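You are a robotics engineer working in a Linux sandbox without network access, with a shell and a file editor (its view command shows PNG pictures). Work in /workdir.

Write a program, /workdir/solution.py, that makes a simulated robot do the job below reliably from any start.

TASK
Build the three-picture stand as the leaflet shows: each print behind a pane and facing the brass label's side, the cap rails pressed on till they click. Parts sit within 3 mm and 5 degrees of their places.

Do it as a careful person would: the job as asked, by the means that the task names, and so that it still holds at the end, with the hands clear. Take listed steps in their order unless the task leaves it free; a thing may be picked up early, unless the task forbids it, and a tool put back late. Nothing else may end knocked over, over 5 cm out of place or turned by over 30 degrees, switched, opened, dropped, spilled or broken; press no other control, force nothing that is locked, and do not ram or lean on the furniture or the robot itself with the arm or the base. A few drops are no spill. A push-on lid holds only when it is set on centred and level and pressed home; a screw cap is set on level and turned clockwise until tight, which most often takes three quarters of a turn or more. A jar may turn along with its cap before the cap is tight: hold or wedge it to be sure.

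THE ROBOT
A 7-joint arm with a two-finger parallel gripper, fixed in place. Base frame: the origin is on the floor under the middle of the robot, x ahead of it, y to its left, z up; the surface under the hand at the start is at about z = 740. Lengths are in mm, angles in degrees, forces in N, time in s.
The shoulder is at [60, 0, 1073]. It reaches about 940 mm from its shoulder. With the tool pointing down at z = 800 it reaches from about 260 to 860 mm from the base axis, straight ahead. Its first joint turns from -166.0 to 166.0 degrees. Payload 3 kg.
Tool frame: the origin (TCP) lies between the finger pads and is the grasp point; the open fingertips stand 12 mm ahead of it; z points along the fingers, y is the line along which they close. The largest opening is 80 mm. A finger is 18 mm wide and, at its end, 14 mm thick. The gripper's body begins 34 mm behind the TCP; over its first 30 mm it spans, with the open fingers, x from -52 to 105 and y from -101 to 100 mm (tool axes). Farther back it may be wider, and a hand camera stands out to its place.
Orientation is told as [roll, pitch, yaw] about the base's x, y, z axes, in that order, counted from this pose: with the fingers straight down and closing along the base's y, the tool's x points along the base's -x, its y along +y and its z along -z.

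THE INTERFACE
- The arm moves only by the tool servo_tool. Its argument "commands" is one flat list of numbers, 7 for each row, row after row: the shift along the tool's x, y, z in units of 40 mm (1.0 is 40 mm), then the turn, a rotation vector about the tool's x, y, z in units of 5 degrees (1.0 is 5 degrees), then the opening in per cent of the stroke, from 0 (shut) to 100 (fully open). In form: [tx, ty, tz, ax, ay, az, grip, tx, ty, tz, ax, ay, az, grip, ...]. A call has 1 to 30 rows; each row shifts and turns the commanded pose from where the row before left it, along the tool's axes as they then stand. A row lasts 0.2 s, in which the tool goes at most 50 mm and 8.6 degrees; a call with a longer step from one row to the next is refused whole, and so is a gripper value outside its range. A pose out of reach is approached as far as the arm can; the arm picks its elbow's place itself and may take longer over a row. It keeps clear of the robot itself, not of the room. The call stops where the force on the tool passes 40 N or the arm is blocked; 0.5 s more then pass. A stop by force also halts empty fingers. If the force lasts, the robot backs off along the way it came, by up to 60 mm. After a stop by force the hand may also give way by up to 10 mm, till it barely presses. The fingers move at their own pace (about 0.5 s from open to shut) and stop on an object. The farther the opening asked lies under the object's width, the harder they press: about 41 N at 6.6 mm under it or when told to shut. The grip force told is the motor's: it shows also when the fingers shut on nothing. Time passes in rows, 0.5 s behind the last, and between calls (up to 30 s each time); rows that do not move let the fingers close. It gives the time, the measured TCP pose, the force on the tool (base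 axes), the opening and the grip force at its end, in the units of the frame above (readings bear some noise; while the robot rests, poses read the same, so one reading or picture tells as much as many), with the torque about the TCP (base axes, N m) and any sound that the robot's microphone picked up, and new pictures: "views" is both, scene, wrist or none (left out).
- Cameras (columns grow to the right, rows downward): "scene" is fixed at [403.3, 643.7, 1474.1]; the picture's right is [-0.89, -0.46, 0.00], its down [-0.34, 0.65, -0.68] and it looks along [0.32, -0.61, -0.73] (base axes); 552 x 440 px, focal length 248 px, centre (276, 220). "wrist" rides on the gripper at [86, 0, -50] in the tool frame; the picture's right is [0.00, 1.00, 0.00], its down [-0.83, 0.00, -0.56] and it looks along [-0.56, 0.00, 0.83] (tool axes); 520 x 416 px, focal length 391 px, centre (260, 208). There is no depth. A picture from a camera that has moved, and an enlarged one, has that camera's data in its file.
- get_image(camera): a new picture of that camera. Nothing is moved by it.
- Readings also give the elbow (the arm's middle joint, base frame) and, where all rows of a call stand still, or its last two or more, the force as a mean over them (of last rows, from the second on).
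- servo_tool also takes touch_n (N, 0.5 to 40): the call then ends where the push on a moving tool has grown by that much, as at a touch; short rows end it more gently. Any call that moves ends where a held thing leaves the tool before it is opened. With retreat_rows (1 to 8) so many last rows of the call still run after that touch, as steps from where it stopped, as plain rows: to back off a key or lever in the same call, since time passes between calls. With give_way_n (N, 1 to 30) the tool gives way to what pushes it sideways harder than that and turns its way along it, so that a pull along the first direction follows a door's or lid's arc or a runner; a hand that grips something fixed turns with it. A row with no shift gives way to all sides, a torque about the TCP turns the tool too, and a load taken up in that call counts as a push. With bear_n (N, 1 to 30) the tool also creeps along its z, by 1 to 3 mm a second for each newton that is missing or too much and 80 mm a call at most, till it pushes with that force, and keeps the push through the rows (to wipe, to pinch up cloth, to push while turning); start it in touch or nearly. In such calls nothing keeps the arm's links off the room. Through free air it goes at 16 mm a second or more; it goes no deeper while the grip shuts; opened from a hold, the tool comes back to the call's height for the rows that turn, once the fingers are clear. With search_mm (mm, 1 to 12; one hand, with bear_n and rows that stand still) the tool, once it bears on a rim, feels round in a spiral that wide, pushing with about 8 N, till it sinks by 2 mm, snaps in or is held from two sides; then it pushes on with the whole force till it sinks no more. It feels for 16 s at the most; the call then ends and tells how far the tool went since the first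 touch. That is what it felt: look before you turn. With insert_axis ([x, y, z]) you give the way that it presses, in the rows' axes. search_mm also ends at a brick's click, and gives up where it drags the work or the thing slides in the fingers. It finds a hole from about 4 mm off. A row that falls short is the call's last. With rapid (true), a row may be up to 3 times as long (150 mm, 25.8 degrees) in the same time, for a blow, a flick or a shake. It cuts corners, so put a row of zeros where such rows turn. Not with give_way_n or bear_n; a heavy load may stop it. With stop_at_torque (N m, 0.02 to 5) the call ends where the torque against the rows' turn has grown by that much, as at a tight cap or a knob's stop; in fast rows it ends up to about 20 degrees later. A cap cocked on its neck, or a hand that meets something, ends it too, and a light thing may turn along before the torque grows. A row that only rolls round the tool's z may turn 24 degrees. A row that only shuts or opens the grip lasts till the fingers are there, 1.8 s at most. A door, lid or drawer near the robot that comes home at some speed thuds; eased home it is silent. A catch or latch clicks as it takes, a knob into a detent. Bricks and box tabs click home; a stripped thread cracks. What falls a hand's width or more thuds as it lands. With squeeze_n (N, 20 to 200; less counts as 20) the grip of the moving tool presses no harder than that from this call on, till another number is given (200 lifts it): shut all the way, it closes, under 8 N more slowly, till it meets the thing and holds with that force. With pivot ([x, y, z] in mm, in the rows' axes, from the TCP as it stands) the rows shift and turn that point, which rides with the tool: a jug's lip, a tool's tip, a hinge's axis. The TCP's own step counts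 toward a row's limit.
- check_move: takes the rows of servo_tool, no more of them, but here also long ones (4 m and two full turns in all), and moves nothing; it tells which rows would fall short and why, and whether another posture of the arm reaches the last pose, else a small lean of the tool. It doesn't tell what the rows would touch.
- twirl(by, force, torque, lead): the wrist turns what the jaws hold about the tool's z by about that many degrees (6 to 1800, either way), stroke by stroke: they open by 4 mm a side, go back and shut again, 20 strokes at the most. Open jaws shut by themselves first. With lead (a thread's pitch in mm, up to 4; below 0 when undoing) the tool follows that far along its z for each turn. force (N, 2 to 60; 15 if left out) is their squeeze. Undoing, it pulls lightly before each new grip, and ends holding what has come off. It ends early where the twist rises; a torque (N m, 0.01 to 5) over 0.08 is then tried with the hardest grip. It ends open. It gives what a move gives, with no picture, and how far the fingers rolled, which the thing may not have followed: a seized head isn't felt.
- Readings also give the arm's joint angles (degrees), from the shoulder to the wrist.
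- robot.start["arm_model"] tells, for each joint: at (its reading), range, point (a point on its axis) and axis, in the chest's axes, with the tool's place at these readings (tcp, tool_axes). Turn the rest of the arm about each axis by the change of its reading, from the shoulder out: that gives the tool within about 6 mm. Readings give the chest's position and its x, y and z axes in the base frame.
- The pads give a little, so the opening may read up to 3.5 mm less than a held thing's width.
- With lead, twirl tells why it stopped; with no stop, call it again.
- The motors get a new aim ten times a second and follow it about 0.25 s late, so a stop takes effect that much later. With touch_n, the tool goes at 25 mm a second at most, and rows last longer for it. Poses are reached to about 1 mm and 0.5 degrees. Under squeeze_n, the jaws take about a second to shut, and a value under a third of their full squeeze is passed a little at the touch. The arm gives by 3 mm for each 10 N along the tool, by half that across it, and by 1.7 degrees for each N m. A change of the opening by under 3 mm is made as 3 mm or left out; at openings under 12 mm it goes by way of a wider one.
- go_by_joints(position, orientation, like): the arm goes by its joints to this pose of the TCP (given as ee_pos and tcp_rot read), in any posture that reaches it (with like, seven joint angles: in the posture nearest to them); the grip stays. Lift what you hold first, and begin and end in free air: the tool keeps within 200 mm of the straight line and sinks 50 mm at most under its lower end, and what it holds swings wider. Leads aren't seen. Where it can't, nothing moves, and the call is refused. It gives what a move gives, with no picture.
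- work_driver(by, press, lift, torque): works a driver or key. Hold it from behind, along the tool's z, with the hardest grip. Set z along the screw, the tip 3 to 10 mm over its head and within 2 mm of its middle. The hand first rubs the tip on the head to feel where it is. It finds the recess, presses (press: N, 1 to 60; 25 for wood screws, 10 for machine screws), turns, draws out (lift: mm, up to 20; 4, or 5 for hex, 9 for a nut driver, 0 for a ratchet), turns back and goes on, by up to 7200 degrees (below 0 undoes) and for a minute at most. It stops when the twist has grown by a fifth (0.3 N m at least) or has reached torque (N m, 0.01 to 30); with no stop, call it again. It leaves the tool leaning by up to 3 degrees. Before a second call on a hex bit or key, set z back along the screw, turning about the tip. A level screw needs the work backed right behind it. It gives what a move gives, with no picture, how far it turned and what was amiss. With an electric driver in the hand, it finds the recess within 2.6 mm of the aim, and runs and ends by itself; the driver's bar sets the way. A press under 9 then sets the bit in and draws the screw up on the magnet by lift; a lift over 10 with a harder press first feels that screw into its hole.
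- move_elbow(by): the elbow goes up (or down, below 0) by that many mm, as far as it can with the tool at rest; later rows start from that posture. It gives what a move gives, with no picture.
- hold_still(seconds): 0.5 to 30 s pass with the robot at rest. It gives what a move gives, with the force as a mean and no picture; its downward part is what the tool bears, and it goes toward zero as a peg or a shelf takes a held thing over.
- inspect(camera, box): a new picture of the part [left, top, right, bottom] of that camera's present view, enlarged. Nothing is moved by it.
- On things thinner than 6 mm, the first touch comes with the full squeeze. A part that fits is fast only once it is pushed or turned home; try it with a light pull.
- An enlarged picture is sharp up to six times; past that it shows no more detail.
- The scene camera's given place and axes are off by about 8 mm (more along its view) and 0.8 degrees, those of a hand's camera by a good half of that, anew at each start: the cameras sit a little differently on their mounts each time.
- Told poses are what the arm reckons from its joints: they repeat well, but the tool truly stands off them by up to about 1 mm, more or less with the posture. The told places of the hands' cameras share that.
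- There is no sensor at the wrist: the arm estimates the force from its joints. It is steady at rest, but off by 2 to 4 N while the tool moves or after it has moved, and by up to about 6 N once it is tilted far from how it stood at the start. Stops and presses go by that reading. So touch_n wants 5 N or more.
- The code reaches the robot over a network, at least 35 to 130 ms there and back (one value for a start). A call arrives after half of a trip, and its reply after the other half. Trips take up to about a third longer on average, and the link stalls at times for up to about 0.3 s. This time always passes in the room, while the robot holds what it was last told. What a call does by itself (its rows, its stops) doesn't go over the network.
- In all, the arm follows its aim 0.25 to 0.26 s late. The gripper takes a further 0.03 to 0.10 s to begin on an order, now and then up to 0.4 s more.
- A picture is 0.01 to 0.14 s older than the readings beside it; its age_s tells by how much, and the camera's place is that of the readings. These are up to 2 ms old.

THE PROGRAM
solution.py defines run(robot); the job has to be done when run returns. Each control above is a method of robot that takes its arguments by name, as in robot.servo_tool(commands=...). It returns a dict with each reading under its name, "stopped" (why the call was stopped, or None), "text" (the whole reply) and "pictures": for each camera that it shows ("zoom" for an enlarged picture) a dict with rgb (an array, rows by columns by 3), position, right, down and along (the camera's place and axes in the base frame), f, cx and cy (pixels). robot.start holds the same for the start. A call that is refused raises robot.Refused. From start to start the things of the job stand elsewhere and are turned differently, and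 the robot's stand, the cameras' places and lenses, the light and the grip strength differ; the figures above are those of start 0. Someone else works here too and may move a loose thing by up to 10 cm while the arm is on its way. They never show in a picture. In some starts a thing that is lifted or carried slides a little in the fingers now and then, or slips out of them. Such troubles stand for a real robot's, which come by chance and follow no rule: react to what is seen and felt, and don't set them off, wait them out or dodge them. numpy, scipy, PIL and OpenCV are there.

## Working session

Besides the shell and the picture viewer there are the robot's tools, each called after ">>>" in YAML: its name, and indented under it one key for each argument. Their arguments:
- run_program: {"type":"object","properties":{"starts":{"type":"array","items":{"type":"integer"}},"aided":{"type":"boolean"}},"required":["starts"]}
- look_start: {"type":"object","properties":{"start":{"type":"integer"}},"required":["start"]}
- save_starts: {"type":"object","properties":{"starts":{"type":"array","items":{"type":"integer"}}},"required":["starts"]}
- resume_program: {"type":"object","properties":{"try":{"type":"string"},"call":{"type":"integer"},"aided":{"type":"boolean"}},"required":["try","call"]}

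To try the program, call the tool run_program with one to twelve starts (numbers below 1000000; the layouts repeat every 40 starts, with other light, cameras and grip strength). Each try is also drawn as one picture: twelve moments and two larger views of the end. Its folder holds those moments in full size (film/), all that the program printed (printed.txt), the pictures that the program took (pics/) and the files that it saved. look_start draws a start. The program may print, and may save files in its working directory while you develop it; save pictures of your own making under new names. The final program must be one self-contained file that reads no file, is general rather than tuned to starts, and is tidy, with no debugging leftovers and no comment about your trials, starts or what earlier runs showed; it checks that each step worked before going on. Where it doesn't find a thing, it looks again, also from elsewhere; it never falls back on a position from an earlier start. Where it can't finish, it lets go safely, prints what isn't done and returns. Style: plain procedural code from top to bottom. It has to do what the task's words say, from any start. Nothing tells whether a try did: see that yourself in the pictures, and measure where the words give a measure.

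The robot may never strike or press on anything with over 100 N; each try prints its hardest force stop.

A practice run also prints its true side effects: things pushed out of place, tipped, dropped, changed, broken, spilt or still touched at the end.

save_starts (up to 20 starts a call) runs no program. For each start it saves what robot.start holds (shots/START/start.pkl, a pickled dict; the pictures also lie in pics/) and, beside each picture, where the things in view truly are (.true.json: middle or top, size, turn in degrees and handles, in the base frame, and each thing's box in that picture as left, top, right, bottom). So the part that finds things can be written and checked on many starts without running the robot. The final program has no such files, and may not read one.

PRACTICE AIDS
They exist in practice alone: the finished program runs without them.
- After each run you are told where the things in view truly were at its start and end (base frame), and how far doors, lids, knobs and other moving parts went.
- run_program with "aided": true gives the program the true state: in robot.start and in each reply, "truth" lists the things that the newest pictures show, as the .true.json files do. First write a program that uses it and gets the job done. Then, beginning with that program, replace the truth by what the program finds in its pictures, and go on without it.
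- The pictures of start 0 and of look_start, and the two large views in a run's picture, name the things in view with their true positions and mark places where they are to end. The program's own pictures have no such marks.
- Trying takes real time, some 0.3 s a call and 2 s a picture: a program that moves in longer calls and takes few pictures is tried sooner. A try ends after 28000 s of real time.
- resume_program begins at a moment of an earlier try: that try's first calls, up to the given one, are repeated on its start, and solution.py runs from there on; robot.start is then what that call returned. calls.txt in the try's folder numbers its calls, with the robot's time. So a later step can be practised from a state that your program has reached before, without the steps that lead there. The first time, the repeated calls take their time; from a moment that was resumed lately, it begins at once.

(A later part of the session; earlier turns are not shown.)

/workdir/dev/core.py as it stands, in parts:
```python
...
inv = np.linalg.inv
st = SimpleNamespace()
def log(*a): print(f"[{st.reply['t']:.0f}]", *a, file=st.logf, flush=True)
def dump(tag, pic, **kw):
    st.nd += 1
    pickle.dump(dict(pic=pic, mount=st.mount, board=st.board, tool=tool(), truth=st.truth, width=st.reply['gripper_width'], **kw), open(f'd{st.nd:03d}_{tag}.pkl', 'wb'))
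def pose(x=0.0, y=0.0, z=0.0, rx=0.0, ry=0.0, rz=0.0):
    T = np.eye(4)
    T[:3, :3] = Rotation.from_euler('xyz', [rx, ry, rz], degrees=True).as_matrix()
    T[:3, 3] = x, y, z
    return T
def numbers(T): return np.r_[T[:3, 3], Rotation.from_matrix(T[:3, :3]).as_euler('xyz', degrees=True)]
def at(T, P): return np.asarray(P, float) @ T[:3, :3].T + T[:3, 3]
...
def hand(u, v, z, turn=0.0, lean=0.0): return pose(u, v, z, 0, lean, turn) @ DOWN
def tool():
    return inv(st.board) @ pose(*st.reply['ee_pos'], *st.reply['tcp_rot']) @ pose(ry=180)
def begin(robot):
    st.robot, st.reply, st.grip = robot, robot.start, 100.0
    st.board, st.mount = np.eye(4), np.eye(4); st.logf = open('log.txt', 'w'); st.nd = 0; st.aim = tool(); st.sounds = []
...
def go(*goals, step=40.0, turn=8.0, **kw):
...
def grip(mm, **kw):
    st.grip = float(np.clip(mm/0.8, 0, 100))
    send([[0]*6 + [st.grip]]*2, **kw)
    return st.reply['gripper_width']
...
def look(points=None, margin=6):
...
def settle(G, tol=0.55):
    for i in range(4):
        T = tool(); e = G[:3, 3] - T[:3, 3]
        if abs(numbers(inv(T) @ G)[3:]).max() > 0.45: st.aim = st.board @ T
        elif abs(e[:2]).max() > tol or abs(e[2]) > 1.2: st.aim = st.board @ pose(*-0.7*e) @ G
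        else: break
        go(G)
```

```bash
cd /workdir; tail -8 runs/014_start1/log.txt | cut -c1-170; echo; sed -n '/CAPS/,$p' runs/014_start0/log.txt | sed 's/; the commanded.*//' | cut -c1-230 | grep -v "caps\|changed by as much as was asked$" | cut -c1-130; echo; sed -n '/CAPS/,$p' runs/014_start2/log.txt | grep -A12 "caps" | tail -22 | cut -c1-200
```

```text
[49] down [-61.67  -0.3  115.79  -0.     0.1    0.12] F [-2.9  -1.06  2.2 ] M [ 0.   -0.23  0.2 ] w 17.6 34.1
[52]    truth frame [-101.41   -0.02   74.99] 0.01710998508461614 0
[60] gripped [304.98 -55.27  99.79  -0.     0.1    0.12] F [-1.13 -0.14  1.2 ] M [ 0.04 -0.29 -0.05] w 17.6 34.3
[62] lifted [304.77 -55.2  249.19  -0.1    0.2    0.12] F [-1.06 -0.07 -1.1 ] M [ 0.11 -0.16  0.05] w 17.1 33.9
[68] hover [ 39.44   1.01 139.19   0.3   -0.2    0.32] F [-3.04 -1.34 35.2 ] M [ 0.03 -0.2   0.18] w 17.6 33.8
[69]    truth frame [ 6.07  0.01 86.99] 0.01710998508461614 2
[72]    !! ["stopped in row 3: the force on the tool changed by as much as was asked; the commanded pose now lies on the row's line, as far along as the tool got"]
[72] down [ 40.01   0.44 134.59  -0.1   -0.4   -0.18] F [-0.07 -1.77  5.7 ] M [-0.26  0.12  0.02] w 17.6 33.3

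[266] CAPS
[272]    truth cap [-130.82 -154.02    7.09] 17.066154758955463 0
[278] gripped [-131.02 -154.32   15.09   -0.      0.     17.27] F [-0.4 -0.   0.7] M [-0.04 -0.05  0.12] w 17.3 41.4
[282] hover [-102.4     0.12  153.19    0.1     0.      0.07] F [-1.2 -0.8  0.5] M [ 0.15 -0.23  0.03] w 17.3 41.1
[284]    truth cap [-102.      0.02  146.09] 0.06615475895546297 1
[286] touch [-102.49   -0.08  142.79   -0.      0.      0.07] F [ 0.3 -0.3  1.5] M [-0.01 -0.19  0.01] w 17.3 41.2
[290]    !! ['heard: snap']
[290] pressed [-102.5     1.02  140.89   -0.1     0.1     0.07] F [ 1.9 -4.1 20. ] M [-0.22 -0.2   0.  ] w 17.3 41.1
[291]    truth cap [-102.      1.02  133.09] 0.06615475895546297 1
[295]    truth cap [-102.      0.02  134.09] 0.06615475895546297 0
[302]    truth cap [  21.17 -142.84    7.09] -32.93384524104454 0
[307] gripped [  21.27 -142.84   14.69    0.1    -0.1   -32.73] F [0.3 0.5 1.5] M [-0.05 -0.03  0.26] w 17.3 41.2
[312] hover [ -0.2    0.43 153.99  -0.2    0.1    0.07] F [ 0.5 -0.3  0.1] M [-0.02 -0.02  0.15] w 17.3 40.9
[314]    truth cap [  0.     0.13 147.09] 0.06615475895546297 0
[316] touch [ -0.3    0.33 141.49  -0.     0.    -0.03] F [ 0.1  0.9 -0.7] M [-0.05 -0.    0.19] w 17.3 40.9
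[320] pressed [ -0.2    1.53 140.79   0.4    0.1   -0.03] F [ 0.7 -1.2 18.1] M [-0.08 -0.05  0.15] w 17.3 41.2
[321]    truth cap [  0.     2.13 134.09] 0.06615475895546297 0
[325]    truth cap [  0.     1.13 135.09] 0.06615475895546297 0
[334]    truth cap [ 143.18 -149.7     7.09] 52.06615475895546 0
[341] gripped [ 142.98 -149.8    14.89    0.1     0.1  -127.83] F [0.2 0.1 1.9] M [-0.04 -0.04  0.17] w 17.3 41.6
[348] hover [102.31  -0.25 154.19   0.1   -0.1   -0.23] F [ 0.6 -0.1 -1. ] M [-0.2   0.01  0.14] w 17.3 40.8
[349]    truth cap [102.     0.25 147.09] 0.06615475895546297 0
[352] touch [102.31   0.05 141.79   0.1   -0.1   -0.23] F [1.5 1.5 0.9] M [-0.27  0.06  0.19] w 17.3 41.1
[356] pressed [102.2    2.05 140.89   0.6   -0.1   -0.13] F [ 0.1 -0.4 21.4] M [-0.34 -0.1   0.16] w 17.3 40.0
[357]    truth cap [102.     2.25 134.09] 0.06615475895546297 0
[361]    truth cap [102.     1.25 135.09] 0.06615475895546297 0
[368] gripped [375.29 -75.03 109.09  -0.     0.    -0.03] F [-0.1  1.2 -0.4] M [-0.03 -0.18  0.17] w 14.3 40.8
[380] hover [-170.6     0.24  143.19    0.2     0.1     0.37] F [ 0.5  0.  -1.4] M [-0.08  0.01  0.12] w 14.3 41.4
[381]    truth pillar [-171.      0.94   96.09] 0.06615475895546297 0
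[385] down [-170.      0.04  125.09    0.2     0.      0.37] F [0.9 0.7 1.6] M [-0.22 -0.02  0.05] w 14.3 40.9
[388]    truth pillar [-170.     -0.06   77.09] 0.06615475895546297 0
[397] gripped [374.78  25.57 108.99   0.1    0.1   -0.03] F [0.8 0.6 1. ] M [-0.12 -0.03  0.06] w 14.3 41.3
[406] hover [170.1    0.43 142.49   0.1    0.1   -0.03] F [-0.8  0.3  0.5] M [-0.13 -0.27  0.07] w 14.3 41.0
[406]    truth pillar [170.     0.33  95.09] 0.06615475895546297 0
[411] down [170.2    0.13 125.29   0.1    0.1   -0.03] F [ 2.2 -0.1  2.5] M [-0.    0.16  0.16] w 14.3 41.2
[414]    truth pillar [170.     0.33  77.09] 0.06615475895546297 0

[288] gripped [  -0.24 -145.16   15.09   -0.      0.     -2.73] F [ 0.71 -0.    2.7 ] M [ 0.11  0.18 -0.11] w 17.3 29.3
[293] hover [ -0.16   0.08 154.09   0.1    0.     0.07] F [1.56 0.28 0.5 ] M [ 0.08  0.23 -0.06] w 17.3 28.7
[294]    truth cap [  0.97  -0.06 145.69] -0.030567129704223817 0
[296]    !! ["stopped in row 9: the force on the tool changed by as much as was asked; the commanded pose now lies on the row's line, as far along as the tool got"]
[296] touch [ -0.3    0.22 142.49  -0.     0.     0.07] F [ 0.14 -0.71  2.5 ] M [ 0.12  0.22 -0.09] w 17.3 28.9
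[300]    !! ['heard: snap', "stopped in row 13: the force on the tool changed by as much as was asked; the commanded pose now lies on the row's line, as far along as the tool got"]
[300] pressed [  0.05   0.58 141.09  -0.     0.     0.07] F [1.34 0.35 4.5 ] M [ 0.06  0.23 -0.04] w 17.3 28.9
[301]    truth cap [  0.97  -0.06 133.69] -0.030567129704223817 0
[304]    truth cap [  0.97  -0.06 133.69] -0.030567129704223817 0
[309] caps [(array([ 149.38, -150.05,    6.69]), np.float64(-33.030567129704224), 0)]
[312]    truth cap [ 149.38 -150.05    6.69] -33.030567129704224 0
[316] gripped [ 149.17 -150.4    14.99    0.2    -0.1   -33.03] F [0.07 0.64 1.5 ] M [-0.03 -0.13 -0.15] w 0.0 22.9
[322] hover [101.88   0.38 154.19   0.2    0.     0.07] F [-0.56  1.41  0.3 ] M [-0.11 -0.09 -0.06] w 0.0 22.9
[323]    truth cap [  0.97  -0.06 133.69] -0.030567129704223817 0
[325]    !! ["stopped in row 7: the force on the tool changed by as much as was asked; the commanded pose now lies on the row's line, as far along as the tool got"]
[325] touch [102.02   0.38 145.19   0.2    0.     0.07] F [ 0.78 -0.92  2.3 ] M [ 0.11  0.14 -0.1 ] w 0.0 23.1
[329]    !! ["stopped in row 15: the force on the tool changed by as much as was asked; the commanded pose now lies on the row's line, as far along as the tool got"]
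[329] pressed [101.67   3.56 144.99   0.9   -0.2    0.17] F [ 1.48 -1.49  4.6 ] M [0.11 0.25 0.  ] w 0.0 22.6
[330]    truth cap [  0.97  -0.06 133.69] -0.030567129704223817 0
[334]    truth cap [  0.97  -0.06 133.69] -0.030567129704223817 0
[341] gripped [374.85 -75.07 109.39  -0.1    0.1    0.17] F [-0.85  0.42  1.1 ] M [ 0.03 -0.06 -0.04] w 14.4 29.3
[350] hover [-169.72    0.31  142.89   -0.1     0.      0.17] F [0.   1.13 1.1 ] M [-0.1   0.07 -0.12] w 14.4 29.1
```

```bash
cd /workdir && for s in 0 2 3; do echo $s; grep -c entered runs/014_start$s/log.txt; grep "hover\|entered\|parked\|lean" runs/014_start$s/log.txt | sed 's/ F .*//' | awk '{printf "%s | ", $0} END {print ""}' | sed 's/  */ /g' | cut -c1-1300;  grep "!!" runs/014_start$s/log.txt | grep -v "changed by as much as was asked; the commanded pose now lies on the row's line, as far along as the tool got\"\]" | cut -c1-250; done
```

```text
0
6
[42] hover [-62.49 -0.54 135.79 0.1 -0.1 0.07] | [63] hover [ 40.3 0.28 135.29 -0. -0.1 0.07] | [83] hover [142.41 -0.2 135.59 0.1 -0.1 0.07] | [104] hover [-101.5 1.92 227.59 -0.1 -0.1 0.07] | [108] entered [-102.4 1.92 214.59 -0.1 -0.1 0.07] | [128] hover [ -0.3 2.13 227.29 -0.1 -0.1 0.07] | [132] entered [ -0.7 1.83 214.49 -0.1 -0.1 0.17] | [154] hover [102.5 2.25 228.09 -0.1 -0.1 0.07] | [158] entered [102.1 2.35 214.89 -0.1 -0.1 0.07] | [183] hover [-102.29 -1.68 227.69 -0.1 -0.1 0.17] | [188] entered [-102.39 -1.68 214.09 -0.2 -0.1 0.17] | [208] hover [ -0.09 -1.67 227.09 -0.2 -0.1 0.07] | [212] entered [ -0.39 -1.67 214.59 -0.2 -0.1 0.17] | [221] lean 10 698.2734682286808 | [236] parked [-347.7 -165.27 91.49 -0. 10. 0.17] | [254] hover [102.31 -2.55 227.39 -0.1 -0.1 0.07] | [258] entered [101.81 -2.15 214.79 -0.1 -0.1 0.07] | [282] hover [-102.4 0.12 153.19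 0.1 0. 0.07] | [312] hover [ -0.2 0.43 153.99 -0.2 0.1 0.07] | [348] hover [102.31 -0.25 154.19 0.1 -0.1 -0.23] | [380] hover [-170.6 0.24 143.19 0.2 0.1 0.37] | [406] hover [170.1 0.43 142.49 0.1 0.1 -0.03] | 
[290]    !! ['heard: snap']
2
6
[39] hover [-61.47 -0.24 135.79 -0. -0.1 0.07] | [62] hover [ 40.08 0.41 135.99 -0. -0.1 0.07] | [81] hover [141.47 0.08 135.69 0.1 -0.1 0.07] | [101] hover [-101.98 2.68 227.89 -0. -0.1 0.07] | [105] entered [-101.84 2.68 214.89 -0. -0.1 0.07] | [126] hover [ -0.3 2.06 227.79 -0. -0.1 0.07] | [130] entered [ -0.09 2.27 214.39 -0. -0.1 -0.03] | [151] hover [102.3 2.08 227.79 -0.1 -0.1 0.07] | [155] entered [102.37 2.01 214.69 -0.1 -0.1 0.07] | [180] hover [-102.55 -1.99 228.19 -0. -0.1 0.07] | [184] entered [-102.27 -1.84 214.69 -0.1 -0.1 0.07] | [203] hover [ 0.19 -1.69 227.49 -0. 0. 0.07] | [207] entered [ -0.3 -1.9 213.59 -0.1 -0.1 0.07] | [231] hover [102.51 -2.38 227.99 -0.1 0. 0.07] | [236] entered [102.37 -2.38 214.79 -0.1 0. 0.07] | [264] hover [-102.12 0.13 154.09 0.1 0. -0.03] | [293] hover [ -0.16 0.08 154.09 0.1 0. 0.07] | [322] hover [101.88 0.38 154.19 0.2 0. 0.07] | [350] hover [-169.72 0.31 142.89 -0.1 0. 0.17] | [375] hover [170.04 -0.51 142.99 -0.1 0. 0.17] | 
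[272]    !! ['heard: snap']
3
6
[41] hover [-61.79 0.2 135.92 -0.1 0.1 -0.03] | [64] hover [ 39.26 -0.06 135.72 -0.2 0.1 -0.03] | [85] hover [142.5 -0.1 135.92 -0.2 0.1 -0.03] | [105] hover [-102.09 2.2 227.82 -0.2 0.1 -0.03] | [109] entered [-102.3 2.13 214.72 -0.2 0.1 -0.03] | [128] hover [ -0.2 2.36 227.82 -0. 0. -0.03] | [132] entered [ -0.55 2.15 214.32 -0. 0. -0.03] | [156] hover [102.4 2.39 227.72 -0.1 0. -0.03] | [160] entered [101.91 2.32 214.62 -0.1 0. -0.03] | [181] hover [-101.95 -2.19 228.42 -0.2 0.1 0.07] | [185] entered [-102.09 -2.19 214.12 -0.1 0. 0.07] | [205] hover [ -0.27 -2.23 227.52 -0.2 0. -0.03] | [209] entered [ -0.27 -1.81 214.02 -0.2 0. -0.03] | [231] hover [101.91 -2.35 228.42 -0.1 0. 0.07] | [235] entered [101.77 -2.21 214.52 -0.1 0. 0.07] | [257] hover [-101.6 0.29 153.82 0.1 0.1 0.07] | [287] hover [ -0.2 0.24 153.92 -0.1 0.2 0.07] | [318] hover [101.63 0.06 153.52 -0.1 0.1 -0.13] | [348] hover [-170.12 0.11 142.92 -0. 0.1 0.07] | [371] hover [169.79 -0.11 143.32 -0. 0.1 0.07] | 
[264]    !! ['heard: snap']
[295]    !! ['heard: snap']
[325]    !! ['heard: snap']
```

```bash
cd /workdir && cat > dev/e5.py <<'E'
def things(name):
    T = st.truth['things'] if isinstance(st.truth, dict) else st.truth
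    return [(at(inv(st.board), t['centre']), (t['yaw'] - numbers(st.board)[5] + 90) % 180 - 90, t.get('tilt')) for t in T if name in t['name'] and 'centre' in t]
def near(name, P):
    T = things(name)
    return min(T, key=lambda t: np.linalg.norm(t[0] - P)) if T else (np.zeros(3), 0, 0)
def run(robot):
    begin(robot); st.truth = robot.start['truth']
    T = st.truth['things'] if isinstance(st.truth, dict) else st.truth
    b = [t for t in T if 'frame' in t['name']]; c = np.mean([t['centre'] for t in b], 0)
    st.board = pose(c[0], c[1], 749, rz=b[0]['yaw']) @ pose(-265, 55); out = []
    u = 265; v = -165; st.grip = 50
    go(hand(u+40, v, 200))
    for k in range(14):
        go(hand(u+40, v, 100), step=25); grip(0); w0 = st.reply['gripper_width']; t0 = st.reply['t']
        s1 = go(hand(u+40, v, 125), step=10); w1 = st.reply['gripper_width']
        s2 = go(hand(u+40, v, 250)); w2 = st.reply['gripper_width']
        s3 = go(hand(u-200, v, 250), hand(305, v, 250), hand(305, v, 150)); w3 = st.reply['gripper_width']
        p = look(); c, yaw, tilt = near('frame', [265, v, 109]); d = c - tool()[:3, 3] - [-40, 0, -41]
        log(k, w0, w1, w2, w3, s1, s2, s3, d, tilt)
        if abs(d).max() > 2.5 or min(w1, w2, w3) < 17.3: dump('slid', p); out.append(f'{k}: t{t0:.0f} {w1} {w2} {w3} {d.round()} {tilt}')
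        if w3 < 5: break
        go(hand(305-d[0], v, 90), step=5, touch_n=7); grip(40); u = 265
        go(hand(305, v, 112))
    print(out)
E
cat dev/core.py dev/e5.py > solution.py
```

```text
(no output)
```

>>> run_program:
  starts: [1,4,5,6,7,8,9,10]
  aided: true

```text
start 1: the program ran to its end; ended at 29 s after 18 calls; force stops 0; side effects: none; picture: runs/015_start1/film.png
truly, at the start (base frame, mm): grooved gilt frame middle [719.0, 394.0, 808.0], turned -45.0 degrees; red flower print middle [268.0, 692.0, 799.0], turned -45.0 degrees; acrylic pane middle [268.0, 847.0, 799.0], turned -45.0 degrees; grooved gilt frame middle [641.0, 316.0, 808.0], turned -45.0 degrees; blue flower print middle [190.0, 614.0, 799.0], turned -45.0 degrees; acrylic pane middle [190.0, 770.0, 799.0], turned -45.0 degrees; grooved gilt frame middle [564.0, 238.0, 808.0], turned -45.0 degrees; yellow flower print middle [345.0, 770.0, 799.0], turned -45.0 degrees; acrylic pane middle [112.0, 692.0, 799.0], turned -45.0 degrees; brass pillar middle [776.0, 295.0, 810.0], turned -45.0 degrees; brass pillar middle [705.0, 224.0, 810.0], turned -45.0 degrees; cap rail middle [302.0, 528.0, 756.0], turned -41.0 degrees; cap rail middle [402.0, 408.0, 756.0], turned -141.0 degrees; cap rail middle [479.0, 351.0, 756.0], turned -43.0 degrees
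truly, at the end (base frame, mm): grooved gilt frame middle [719.0, 394.0, 808.0], turned -45.0 degrees; red flower print middle [268.0, 692.0, 799.0], turned -45.0 degrees; acrylic pane middle [268.0, 847.0, 799.0], turned -45.0 degrees; grooved gilt frame middle [641.0, 316.0, 808.0], turned -45.0 degrees; blue flower print middle [190.0, 614.0, 799.0], turned -45.0 degrees; acrylic pane middle [190.0, 770.0, 799.0], turned -45.0 degrees; grooved gilt frame middle [575.0, 226.0, 808.0], turned -46.0 degrees; yellow flower print middle [345.0, 770.0, 799.0], turned -45.0 degrees; acrylic pane middle [112.0, 692.0, 799.0], turned -45.0 degrees; brass pillar middle [776.0, 295.0, 810.0], turned -45.0 degrees; brass pillar middle [705.0, 224.0, 810.0], turned -45.0 degrees; cap rail middle [302.0, 528.0, 756.0], turned -41.0 degrees; cap rail middle [402.0, 408.0, 756.0], turned -141.0 degrees; cap rail middle [479.0, 351.0, 756.0], turned -43.0 degrees; mantel job board middle [454.0, 503.0, 754.0], turned -45.0 degrees; walnut plinth middle [493.0, 542.0, 764.0], turned -45.0 degrees
['1: t22 17.6 0.0 0.0 [ 17.  -1. -50.] 0']

start 4: the program ran to its end; ended at 209 s after 141 calls; force stops 0; side effects: none; picture: runs/015_start4/film.png
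truly, at the start (base frame, mm): grooved gilt frame middle [719.0, 252.0, 808.0], turned -45.0 degrees; red flower print middle [268.0, 550.0, 799.0], turned -45.0 degrees; acrylic pane middle [268.0, 706.0, 799.0], turned -45.0 degrees; grooved gilt frame middle [641.0, 175.0, 808.0], turned -45.0 degrees; blue flower print middle [190.0, 473.0, 799.0], turned -45.0 degrees; acrylic pane middle [190.0, 628.0, 799.0], turned -45.0 degrees; grooved gilt frame middle [564.0, 97.0, 808.0], turned -45.0 degrees; yellow flower print middle [345.0, 628.0, 799.0], turned -45.0 degrees; acrylic pane middle [112.0, 550.0, 799.0], turned -45.0 degrees; brass pillar middle [776.0, 153.0, 810.0], turned -45.0 degrees; brass pillar middle [705.0, 83.0, 810.0], turned -45.0 degrees; cap rail middle [302.0, 387.0, 756.0], turned -41.0 degrees; cap rail middle [397.0, 272.0, 756.0], turned -118.0 degrees; cap rail middle [479.0, 210.0, 756.0], turned -43.0 degrees; mantel job board middle [454.0, 362.0, 754.0], turned -45.0 degrees; walnut plinth middle [493.0, 401.0, 764.0], turned -45.0 degrees
truly, at the end (base frame, mm): grooved gilt frame middle [719.0, 252.0, 808.0], turned -45.0 degrees; red flower print middle [268.0, 550.0, 799.0], turned -45.0 degrees; acrylic pane middle [268.0, 706.0, 799.0], turned -45.0 degrees; grooved gilt frame middle [641.0, 175.0, 808.0], turned -45.0 degrees; blue flower print middle [190.0, 473.0, 799.0], turned -45.0 degrees; acrylic pane middle [190.0, 628.0, 799.0], turned -45.0 degrees; grooved gilt frame middle [565.0, 96.0, 808.0], turned -45.0 degrees; yellow flower print middle [345.0, 628.0, 799.0], turned -45.0 degrees; acrylic pane middle [112.0, 550.0, 799.0], turned -45.0 degrees; brass pillar middle [776.0, 153.0, 810.0], turned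 -45.0 degrees; brass pillar middle [705.0, 83.0, 810.0], turned -45.0 degrees; cap rail middle [302.0, 387.0, 756.0], turned -41.0 degrees; cap rail middle [397.0, 272.0, 756.0], turned -117.0 degrees; cap rail middle [479.0, 210.0, 756.0], turned -43.0 degrees; mantel job board middle [454.0, 362.0, 754.0], turned -45.0 degrees; walnut plinth middle [493.0, 401.0, 764.0], turned -45.0 degrees
[]

start 5: the program ran to its end; ended at 213 s after 141 calls; force stops 0; side effects: none; picture: runs/015_start5/film.png
truly, at the start (base frame, mm): grooved gilt frame middle [719.0, 394.0, 808.0], turned -45.0 degrees; red flower print middle [268.0, 692.0, 799.0], turned -45.0 degrees; acrylic pane middle [268.0, 847.0, 799.0], turned -45.0 degrees; grooved gilt frame middle [641.0, 316.0, 808.0], turned -45.0 degrees; blue flower print middle [190.0, 614.0, 799.0], turned -45.0 degrees; acrylic pane middle [190.0, 770.0, 799.0], turned -45.0 degrees; grooved gilt frame middle [564.0, 238.0, 808.0], turned -45.0 degrees; yellow flower print middle [345.0, 770.0, 799.0], turned -45.0 degrees; acrylic pane middle [112.0, 692.0, 799.0], turned -45.0 degrees; brass pillar middle [776.0, 295.0, 810.0], turned -45.0 degrees; brass pillar middle [705.0, 224.0, 810.0], turned -45.0 degrees; cap rail middle [302.0, 528.0, 756.0], turned -41.0 degrees; cap rail middle [406.0, 433.0, 756.0], turned -153.0 degrees; cap rail middle [456.0, 356.0, 756.0], turned -171.0 degrees; mantel job board middle [454.0, 503.0, 754.0], turned -45.0 degrees; walnut plinth middle [493.0, 542.0, 764.0], turned -45.0 degrees
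truly, at the end (base frame, mm): grooved gilt frame middle [719.0, 394.0, 808.0], turned -45.0 degrees; red flower print middle [268.0, 692.0, 799.0], turned -45.0 degrees; acrylic pane middle [268.0, 847.0, 799.0], turned -45.0 degrees; grooved gilt frame middle [641.0, 316.0, 808.0], turned -45.0 degrees; blue flower print middle [190.0, 614.0, 799.0], turned -45.0 degrees; acrylic pane middle [190.0, 770.0, 799.0], turned -45.0 degrees; grooved gilt frame middle [564.0, 238.0, 808.0], turned -45.0 degrees; yellow flower print middle [345.0, 770.0, 799.0], turned -45.0 degrees; acrylic pane middle [112.0, 692.0, 799.0], turned -45.0 degrees; brass pillar middle [776.0, 295.0, 810.0], turned -45.0 degrees; brass pillar middle [705.0, 224.0, 810.0], turned -45.0 degrees; cap rail middle [302.0, 528.0, 756.0], turned -41.0 degrees; cap rail middle [406.0, 433.0, 756.0], turned -153.0 degrees; cap rail middle [456.0, 356.0, 756.0], turned -171.0 degrees; mantel job board middle [454.0, 503.0, 754.0], turned -45.0 degrees; walnut plinth middle [493.0, 542.0, 764.0], turned -45.0 degrees
[]

start 6: the program ran to its end; ended at 13 s after 8 calls; force stops 0; side effects: none; picture: runs/015_start6/film.png
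truly, at the start (base frame, mm): grooved gilt frame middle [380.0, 637.0, 808.0], turned 0.0 degrees; red flower print middle [-150.0, 528.0, 799.0], turned 0.0 degrees; acrylic pane middle [-260.0, 638.0, 799.0], turned 0.0 degrees; grooved gilt frame middle [380.0, 527.0, 808.0], turned 0.0 degrees; blue flower print middle [-150.0, 418.0, 799.0], turned 0.0 degrees; acrylic pane middle [-260.0, 528.0, 799.0], turned 0.0 degrees; grooved gilt frame middle [380.0, 417.0, 808.0], turned 0.0 degrees; yellow flower print middle [-150.0, 638.0, 799.0], turned 0.0 degrees; acrylic pane middle [-260.0, 418.0, 799.0], turned 0.0 degrees; brass pillar middle [490.0, 607.0, 810.0], turned 0.0 degrees; brass pillar middle [490.0, 507.0, 810.0], turned 0.0 degrees; cap rail middle [-10.0, 437.0, 756.0], turned 4.0 degrees; cap rail middle [104.0, 450.0, 756.0], turned -178.0 degrees; cap rail middle [240.0, 437.0, 756.0], turned 2.0 degrees; mantel job board middle [115.0, 527.0, 754.0], turned 0.0 degrees; walnut plinth middle [115.0, 582.0, 764.0], turned 0.0 degrees
truly, at the end (base frame, mm): grooved gilt frame middle [380.0, 637.0, 808.0], turned 0.0 degrees; red flower print middle [-150.0, 528.0, 799.0], turned 0.0 degrees; acrylic pane middle [-260.0, 638.0, 799.0], turned 0.0 degrees; grooved gilt frame middle [380.0, 527.0, 808.0], turned 0.0 degrees; blue flower print middle [-150.0, 418.0, 799.0], turned 0.0 degrees; acrylic pane middle [-260.0, 528.0, 799.0], turned 0.0 degrees; grooved gilt frame middle [380.0, 417.0, 808.0], turned 0.0 degrees; yellow flower print middle [-150.0, 638.0, 799.0], turned 0.0 degrees; acrylic pane middle [-260.0, 418.0, 799.0], turned 0.0 degrees; brass pillar middle [490.0, 607.0, 810.0], turned 0.0 degrees; brass pillar middle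 [490.0, 507.0, 810.0], turned 0.0 degrees; cap rail middle [-10.0, 437.0, 756.0], turned 4.0 degrees; cap rail middle [104.0, 450.0, 756.0], turned -178.0 degrees; cap rail middle [240.0, 437.0, 756.0], turned 2.0 degrees; mantel job board middle [115.0, 527.0, 754.0], turned 0.0 degrees; walnut plinth middle [115.0, 582.0, 764.0], turned 0.0 degrees
['0: t5 0.0 0.0 0.0 [269.  11. -73.] 0']

start 7: the program ran to its end; ended at 204 s after 141 calls; force stops 0; side effects: none; picture: runs/015_start7/film.png
truly, at the start (base frame, mm): grooved gilt frame middle [648.0, 394.0, 808.0], turned -45.0 degrees; red flower print middle [197.0, 692.0, 799.0], turned -45.0 degrees; acrylic pane middle [197.0, 847.0, 799.0], turned -45.0 degrees; grooved gilt frame middle [571.0, 316.0, 808.0], turned -45.0 degrees; blue flower print middle [119.0, 614.0, 799.0], turned -45.0 degrees; acrylic pane middle [119.0, 770.0, 799.0], turned -45.0 degrees; grooved gilt frame middle [493.0, 238.0, 808.0], turned -45.0 degrees; yellow flower print middle [275.0, 770.0, 799.0], turned -45.0 degrees; acrylic pane middle [41.0, 692.0, 799.0], turned -45.0 degrees; brass pillar middle [705.0, 295.0, 810.0], turned -45.0 degrees; brass pillar middle [634.0, 224.0, 810.0], turned -45.0 degrees; cap rail middle [218.0, 533.0, 756.0], turned 84.0 degrees; cap rail middle [324.0, 421.0, 756.0], turned -125.0 degrees; cap rail middle [408.0, 351.0, 756.0], turned -43.0 degrees
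truly, at the end (base frame, mm): grooved gilt frame middle [648.0, 394.0, 808.0], turned -45.0 degrees; red flower print middle [197.0, 692.0, 799.0], turned -45.0 degrees; acrylic pane middle [197.0, 847.0, 799.0], turned -45.0 degrees; grooved gilt frame middle [571.0, 316.0, 808.0], turned -45.0 degrees; blue flower print middle [119.0, 614.0, 799.0], turned -45.0 degrees; acrylic pane middle [119.0, 770.0, 799.0], turned -45.0 degrees; grooved gilt frame middle [495.0, 236.0, 808.0], turned -45.0 degrees; yellow flower print middle [275.0, 770.0, 799.0], turned -45.0 degrees; acrylic pane middle [41.0, 692.0, 799.0], turned -45.0 degrees; brass pillar middle [705.0, 295.0, 810.0], turned -45.0 degrees; brass pillar middle [634.0, 224.0, 810.0], turned -45.0 degrees; cap rail middle [218.0, 533.0, 756.0], turned 84.0 degrees; cap rail middle [324.0, 421.0, 756.0], turned -124.0 degrees; cap rail middle [408.0, 351.0, 756.0], turned -43.0 degrees; mantel job board middle [383.0, 503.0, 754.0], turned -45.0 degrees; walnut plinth middle [422.0, 542.0, 764.0], turned -45.0 degrees
[]

start 8: the program ran to its end; ended at 203 s after 141 calls; force stops 0; side effects: none; picture: runs/015_start8/film.png
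truly, at the start (base frame, mm): grooved gilt frame middle [648.0, 394.0, 808.0], turned -45.0 degrees; red flower print middle [197.0, 692.0, 799.0], turned -45.0 degrees; acrylic pane middle [197.0, 847.0, 799.0], turned -45.0 degrees; grooved gilt frame middle [571.0, 316.0, 808.0], turned -45.0 degrees; blue flower print middle [119.0, 614.0, 799.0], turned -45.0 degrees; acrylic pane middle [119.0, 770.0, 799.0], turned -45.0 degrees; grooved gilt frame middle [493.0, 238.0, 808.0], turned -45.0 degrees; yellow flower print middle [275.0, 770.0, 799.0], turned -45.0 degrees; acrylic pane middle [41.0, 692.0, 799.0], turned -45.0 degrees; brass pillar middle [705.0, 295.0, 810.0], turned -45.0 degrees; brass pillar middle [634.0, 224.0, 810.0], turned -45.0 degrees; cap rail middle [231.0, 528.0, 756.0], turned -41.0 degrees; cap rail middle [320.0, 440.0, 756.0], turned -48.0 degrees; cap rail middle [408.0, 351.0, 756.0], turned -43.0 degrees; mantel job board middle [383.0, 503.0, 754.0], turned -45.0 degrees; walnut plinth middle [422.0, 542.0, 764.0], turned -45.0 degrees
truly, at the end (base frame, mm): grooved gilt frame middle [648.0, 394.0, 808.0], turned -45.0 degrees; red flower print middle [197.0, 692.0, 799.0], turned -45.0 degrees; acrylic pane middle [197.0, 847.0, 799.0], turned -45.0 degrees; grooved gilt frame middle [571.0, 316.0, 808.0], turned -45.0 degrees; blue flower print middle [119.0, 614.0, 799.0], turned -45.0 degrees; acrylic pane middle [119.0, 770.0, 799.0], turned -45.0 degrees; grooved gilt frame middle [492.0, 239.0, 808.0], turned -45.0 degrees; yellow flower print middle [275.0, 770.0, 799.0], turned -45.0 degrees; acrylic pane middle [41.0, 692.0, 799.0], turned -45.0 degrees; brass pillar middle [705.0, 295.0, 810.0], turned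 -45.0 degrees; brass pillar middle [634.0, 224.0, 810.0], turned -45.0 degrees; cap rail middle [231.0, 528.0, 756.0], turned -41.0 degrees; cap rail middle [320.0, 440.0, 756.0], turned -48.0 degrees; cap rail middle [408.0, 351.0, 756.0], turned -43.0 degrees; mantel job board middle [383.0, 503.0, 754.0], turned -45.0 degrees; walnut plinth middle [422.0, 542.0, 764.0], turned -45.0 degrees
[]

start 9: the program ran to its end; ended at 216 s after 141 calls; force stops 0; side effects: none; picture: runs/015_start9/film.png
truly, at the start (base frame, mm): grooved gilt frame middle [648.0, 394.0, 808.0], turned -45.0 degrees; red flower print middle [197.0, 692.0, 799.0], turned -45.0 degrees; acrylic pane middle [197.0, 847.0, 799.0], turned -45.0 degrees; grooved gilt frame middle [571.0, 316.0, 808.0], turned -45.0 degrees; blue flower print middle [119.0, 614.0, 799.0], turned -45.0 degrees; acrylic pane middle [119.0, 770.0, 799.0], turned -45.0 degrees; grooved gilt frame middle [493.0, 238.0, 808.0], turned -45.0 degrees; yellow flower print middle [275.0, 770.0, 799.0], turned -45.0 degrees; acrylic pane middle [41.0, 692.0, 799.0], turned -45.0 degrees; brass pillar middle [705.0, 295.0, 810.0], turned -45.0 degrees; brass pillar middle [634.0, 224.0, 810.0], turned -45.0 degrees; cap rail middle [231.0, 528.0, 756.0], turned -41.0 degrees; cap rail middle [320.0, 440.0, 756.0], turned -48.0 degrees; cap rail middle [408.0, 351.0, 756.0], turned -43.0 degrees; mantel job board middle [383.0, 503.0, 754.0], turned -45.0 degrees; walnut plinth middle [422.0, 542.0, 764.0], turned -45.0 degrees
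truly, at the end (base frame, mm): grooved gilt frame middle [648.0, 394.0, 808.0], turned -45.0 degrees; red flower print middle [197.0, 692.0, 799.0], turned -45.0 degrees; acrylic pane middle [197.0, 847.0, 799.0], turned -45.0 degrees; grooved gilt frame middle [571.0, 316.0, 808.0], turned -45.0 degrees; blue flower print middle [119.0, 614.0, 799.0], turned -45.0 degrees; acrylic pane middle [119.0, 770.0, 799.0], turned -45.0 degrees; grooved gilt frame middle [492.0, 240.0, 808.0], turned -45.0 degrees; yellow flower print middle [275.0, 770.0, 799.0], turned -45.0 degrees; acrylic pane middle [41.0, 692.0, 799.0], turned -45.0 degrees; brass pillar middle [705.0, 295.0, 810.0], turned -45.0 degrees; brass pillar middle [634.0, 224.0, 810.0], turned -45.0 degrees; cap rail middle [231.0, 528.0, 756.0], turned -41.0 degrees; cap rail middle [320.0, 440.0, 756.0], turned -48.0 degrees; cap rail middle [408.0, 351.0, 756.0], turned -43.0 degrees; mantel job board middle [383.0, 503.0, 754.0], turned -45.0 degrees; walnut plinth middle [422.0, 542.0, 764.0], turned -45.0 degrees
[]

start 10: the program ran to its end; ended at 216 s after 141 calls; force stops 0; side effects: none; picture: runs/015_start10/film.png
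truly, at the start (base frame, mm): grooved gilt frame middle [613.0, 358.0, 808.0], turned -45.0 degrees; red flower print middle [161.0, 656.0, 799.0], turned -45.0 degrees; acrylic pane middle [161.0, 812.0, 799.0], turned -45.0 degrees; grooved gilt frame middle [535.0, 281.0, 808.0], turned -45.0 degrees; blue flower print middle [84.0, 579.0, 799.0], turned -45.0 degrees; acrylic pane middle [84.0, 734.0, 799.0], turned -45.0 degrees; grooved gilt frame middle [458.0, 203.0, 808.0], turned -45.0 degrees; yellow flower print middle [239.0, 734.0, 799.0], turned -45.0 degrees; acrylic pane middle [6.0, 656.0, 799.0], turned -45.0 degrees; brass pillar middle [670.0, 260.0, 810.0], turned -45.0 degrees; brass pillar middle [599.0, 189.0, 810.0], turned -45.0 degrees; cap rail middle [196.0, 493.0, 756.0], turned -41.0 degrees; cap rail middle [284.0, 404.0, 756.0], turned -48.0 degrees; cap rail middle [361.0, 322.0, 756.0], turned 15.0 degrees
truly, at the end (base frame, mm): grooved gilt frame middle [613.0, 359.0, 808.0], turned -45.0 degrees; red flower print middle [161.0, 656.0, 799.0], turned -45.0 degrees; acrylic pane middle [161.0, 812.0, 799.0], turned -45.0 degrees; grooved gilt frame middle [535.0, 281.0, 808.0], turned -45.0 degrees; blue flower print middle [84.0, 579.0, 799.0], turned -45.0 degrees; acrylic pane middle [84.0, 734.0, 799.0], turned -45.0 degrees; grooved gilt frame middle [458.0, 203.0, 808.0], turned -45.0 degrees; yellow flower print middle [239.0, 734.0, 799.0], turned -45.0 degrees; acrylic pane middle [6.0, 656.0, 799.0], turned -45.0 degrees; brass pillar middle [670.0, 260.0, 810.0], turned -45.0 degrees; brass pillar middle [599.0, 189.0, 810.0], turned -45.0 degrees; cap rail middle [196.0, 493.0, 756.0], turned -41.0 degrees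; cap rail middle [284.0, 404.0, 756.0], turned -48.0 degrees; cap rail middle [361.0, 322.0, 756.0], turned 15.0 degrees; mantel job board middle [348.0, 468.0, 754.0], turned -45.0 degrees; walnut plinth middle [387.0, 507.0, 764.0], turned -45.0 degrees
[]
```

```bash
cd /workdir && cat runs/015_start1/log.txt | cut -c1-250; python3 - <<'E'
s=open('dev/e5.py').read()
s=s[:s.index("    u = 265; v = -165")]+'''    items = [('print', -265, -165, 0, 99, 50), ('frame', 265, -165, 40, 100, 59), ('print', -265, -55, 0, 99, 50), ('pane', -375, -165, 0, 99, 50), ('frame', 265, -55, 40, 100, 59), ('pillar', 375, -75, 0, 109, 61.5), ('pane', -375, -55, 0, 99, 50)]
    for name, u, v, du, z, zc in items:
      for k in range(5):
        st.grip = 45; go(hand(*tool()[:2, 3], 170), hand(u+du, v, 170)); look(); c, yaw, tilt = near(name, [u, v, zc])
        if abs(c - [u, v, zc])[1:].max() > 5: log('GONE', name, c, yaw, tilt); break
        u1 = c[0] + du; go(hand(u1, v, 170), hand(u1, v, z), step=25); grip(0); W = [st.reply['gripper_width']]; t0 = st.reply['t']; D = []
        m = -np.sign(u)
        for goals, step in (([hand(u1, v, z+25)], 10), ([hand(u1, v, 250)], 40), ([hand(u1+m*200, v, 250), hand(u+du, v, 250), hand(u+du, v, z+50)], 40)):
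            go(*goals, step=step); W.append(st.reply['gripper_width'])
            if W[-1] < 0.5: break
        p = look(); c, yaw, tilt = near(name, tool()[:3, 3] + [-du, 0, zc-z]); d = c - tool()[:3, 3] - [-du, 0, zc-z]
        log(name, k, t0, W, d, tilt)
        if abs(d).max() > 2.5 or W[-1] < 0.5: dump('slid', p)
        if W[-1] < 0.5: log('  at', c, numbers(tool())[:3]); continue
        go(hand(u+du-d[0], v, z+40)); go(hand(u+du-d[0], v, z-10), step=5, touch_n=7); grip(35)
'''
open('dev/e5.py','w').write(s)
E
cat dev/core.py dev/e5.py > solution.py
```

```text
[14] 0 17.6 17.6 17.6 17.6 None None None [ 0.68  0.14 -0.3 ] 0
[17]    !! ["stopped in row 13: the force on the tool changed by as much as was asked; the commanded pose now lies on the row's line, as far along as the tool got"]
[24]    !! ['stopped in row 4: the held thing left the tool; the commanded pose is now the measured one']
[29] 1 17.6 17.6 0.0 0.0 None stopped in row 4: the held thing left the tool; the commanded pose is now the measured one None [ 16.95  -0.71 -50.2 ] 0
```

>>> run_program:
  starts: [1]
  aided: true

```text
start 1: the program ran to its end; ended at 538 s after 398 calls; force stops 0; side effects: none; picture: runs/016_start1/film.png
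truly, at the start (base frame, mm): grooved gilt frame middle [719.0, 394.0, 808.0], turned -45.0 degrees; red flower print middle [268.0, 692.0, 799.0], turned -45.0 degrees; acrylic pane middle [268.0, 847.0, 799.0], turned -45.0 degrees; grooved gilt frame middle [641.0, 316.0, 808.0], turned -45.0 degrees; blue flower print middle [190.0, 614.0, 799.0], turned -45.0 degrees; acrylic pane middle [190.0, 770.0, 799.0], turned -45.0 degrees; grooved gilt frame middle [564.0, 238.0, 808.0], turned -45.0 degrees; yellow flower print middle [345.0, 770.0, 799.0], turned -45.0 degrees; acrylic pane middle [112.0, 692.0, 799.0], turned -45.0 degrees; brass pillar middle [776.0, 295.0, 810.0], turned -45.0 degrees; brass pillar middle [705.0, 224.0, 810.0], turned -45.0 degrees; cap rail middle [302.0, 528.0, 756.0], turned -41.0 degrees; cap rail middle [402.0, 408.0, 756.0], turned -141.0 degrees; cap rail middle [479.0, 351.0, 756.0], turned -43.0 degrees
truly, at the end (base frame, mm): grooved gilt frame middle [719.0, 394.0, 808.0], turned -45.0 degrees; red flower print middle [265.0, 692.0, 799.0], turned -45.0 degrees; acrylic pane middle [267.0, 847.0, 799.0], turned -45.0 degrees; acrylic pane middle [184.0, 771.0, 799.0], turned -45.0 degrees; yellow flower print middle [345.0, 770.0, 799.0], turned -45.0 degrees; acrylic pane middle [110.0, 692.0, 799.0], turned -45.0 degrees; brass pillar middle [776.0, 295.0, 810.0], turned -45.0 degrees; shirt tray middle [295.0, 1080.0, 785.0], turned -45.0 degrees; yellow shirt middle [294.0, 1084.0, 776.0], its own corners (two of the hem, then the upper outer ends) [[230.0, 999.0, 746.0], [310.0, 1044.0, 746.0], [386.0, 1090.0, 752.0], [204.0, 1074.0, 745.0]], the middle of its top edge [330.0, 1191.0, 752.0], 21% lying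 open; mantel job board middle [454.0, 503.0, 754.0], turned -45.0 degrees; walnut plinth middle [493.0, 542.0, 764.0], turned -45.0 degrees
```

```bash
cd /workdir; grep -v "changed by as much as was asked" runs/016_start1/log.txt | cut -c1-250
```

```text
[19] print 0 12.1 [1.3, 1.3, 1.3, 1.3] [-0.21  0.64 -0.3 ] 0
[37] print 1 29.2 [1.3, 1.3, 1.3, 1.3] [ 0.92 -0.64  0.6 ] 0
[54] print 2 46.4 [1.3, 1.3, 1.3, 1.3] [ 0.14 -0.28  0.4 ] 0
[70] print 3 63.4 [1.3, 1.3, 1.3, 1.3] [0.42 0.28 0.5 ] 0
[88] print 4 80.6 [1.3, 1.3, 1.3, 1.3] [1.2  0.35 0.5 ] 0
[108] frame 0 100.8 [17.6, 17.6, 17.6, 17.6] [ 1.46  0.21 -0.7 ] 0
[120]    !! ['stopped in row 3: the held thing left the tool; the commanded pose is now the measured one']
[121] frame 1 117.8 [17.6, 17.6, 0.0] [  10.73    0.   -113.  ] 0
[121]   at [ 273.25 -165.54   59.  ] [ 302.52 -165.54  213.  ]
[128]    !! ['stopped in row 3: the held thing left the tool; the commanded pose is now the measured one']
[129] frame 2 126.5 [17.6, 0.0] [  9.95  -0.49 -24.9 ] 1
[129]   at [ 283.15 -165.54   59.  ] [ 313.2  -165.05  124.9 ]
[141] frame 3 134.1 [17.6, 17.6, 17.6, 17.6] [0.26 0.57 0.8 ] 0
[158] frame 4 150.9 [17.6, 17.6, 17.6, 17.6] [ 0.47  0.21 -0.3 ] 0
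[178] print 0 170.9 [1.3, 1.3, 1.3, 1.1] [-0.28 -0.57 -7.2 ] 0
[195] print 1 187.8 [1.3, 1.3, 1.3, 1.3] [ 0.92 -0.49  0.5 ] 0
[212] print 2 205.0 [1.3, 1.3, 1.3, 1.3] [ 1.13  0.28 -0.2 ] 0
[229] print 3 222.2 [1.3, 1.3, 1.3, 1.3] [1.2  0.07 0.6 ] 0
[246] print 4 239.2 [1.3, 1.3, 1.3, 1.3] [ 2.33  0.07 -0.5 ] 0
[264] pane 0 256.9 [1.3, 1.3, 1.3, 1.3] [1.84 0.14 0.2 ] 0
[281] pane 1 274.0 [1.3, 1.3, 1.3, 1.3] [1.56 0.14 0.3 ] 0
[298] pane 2 291.1 [1.3, 1.3, 1.3, 1.3] [2.05 0.21 0.1 ] 0
[316] pane 3 308.2 [1.3, 1.3, 1.3, 1.3] [ 1.98 -0.14 -0.2 ] 0
[333] pane 4 325.5 [1.3, 1.3, 1.3, 1.3] [ 1.91 -0.21  0.2 ] 0
[353] frame 0 346.1 [17.6, 17.6, 17.6, 17.6] [ 2.74 -0.64  1.2 ] 0
[371] frame 1 363.3 [17.6, 17.6, 17.6, 17.6] [ 1.6  -0.35  0.4 ] 0
[388] frame 2 380.6 [17.6, 17.6, 17.6, 17.6] [ 2.17  0.49 -0.5 ] 0
[405] frame 3 397.8 [17.6, 17.6, 17.6, 17.6] [ 1.82 -0.14  0.2 ] 0
[422] frame 4 415.0 [17.6, 17.6, 17.6, 17.6] [ 3.16  0.35 -0.1 ] 0
[439] pillar 0 432.6 [14.4, 14.4, 14.4, 14.4] [ 2.4   0.28 -0.5 ] 0
[446] GONE pillar [440.13 -76.45   9.  ] -54.0 101
[464] pane 0 454.9 [1.3, 1.3, 1.3, 1.3] [3.39 0.14 0.6 ] 0
[481] pane 1 473.5 [1.3, 1.3, 1.3, 1.3] [4.45 0.07 0.1 ] 0
[498] pane 2 490.8 [1.3, 1.3, 1.3, 1.3] [ 3.25  0.42 -0.6 ] 0
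[515] pane 3 508.1 [1.3, 1.3, 1.3, 1.3] [4.1 0.  0.7] 0
[532] pane 4 525.4 [1.3, 1.3, 1.3, 1.3] [4.1  0.28 0.2 ] 0
```

```bash
cd /workdir && python3 - <<'E'
s=open('dev/e5.py').read()
s=s[:s.index("    b = [t for t in T")]+'''    b = [t for t in T if 'red' in t['name']][0]; c = b['centre']
    st.board = pose(c[0], c[1], 749, rz=b['yaw']) @ pose(265, 55); out = []
    for name, u, v, du, z, zc, turn, n in [('print', -265, -165, 0, 72, 50, 0, 5), ('frame', 265, -165, 39.5, 88, 59, -90, 5), ('frame', 265, -55, 40, 88, 59, 0, 5), ('print', -265, -55, 0, 72, 50, 0, 5)]:
      st.grip = 45; go(hand(*tool()[:2, 3], 190), hand(u+du, v, 190, turn)); u1 = u + du
      for k in range(n):
        G = hand(u1, v, z, turn); go(G, step=25); settle(G, 1); grip(0); W = [st.reply['gripper_width']]; t0 = st.reply['t']
        m = -np.sign(u)
        for goals, step in (([hand(u1, v, 230, turn)], 30), ([hand(u1+m*120, v, 230, turn), hand(u+du, v, 230, turn), hand(u+du, v, z+60, turn)], 40)):
            go(*goals, step=step); W.append(st.reply['gripper_width'])
            if W[-1] < 0.5: break
        p = look(); c, yaw, tilt = near(name, tool()[:3, 3] + [-du, 0, zc-z]); d = c - tool()[:3, 3] - [-du, 0, zc-z]
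        log(name, turn, k, t0, W, d, tilt)
        if abs(d).max() > 2.5 or W[-1] < 0.5: dump('slid', p); out.append(f'{name}{turn} {k} {W} {d.round()} {tilt} z{tool()[2,3]-z:.0f}')
        if W[-1] < 0.5:
            log('  at', c, numbers(tool())[:3]); u1 = c[0] + du
            if abs(c - [u, v, zc])[1:].max() > 5: break
            st.grip = 45; go(hand(*tool()[:2, 3], 190, turn), hand(u1, v, 190, turn)); continue
        go(hand(u+du-d[0], v, z+25-d[2], turn)); go(hand(u+du-d[0], v, z-10, turn), step=5, touch_n=7); grip(35); u1 = u + du
    print(out)
'''
open('dev/e5.py','w').write(s)
E
cat dev/core.py dev/e5.py > solution.py
```

```text
(no output)
```

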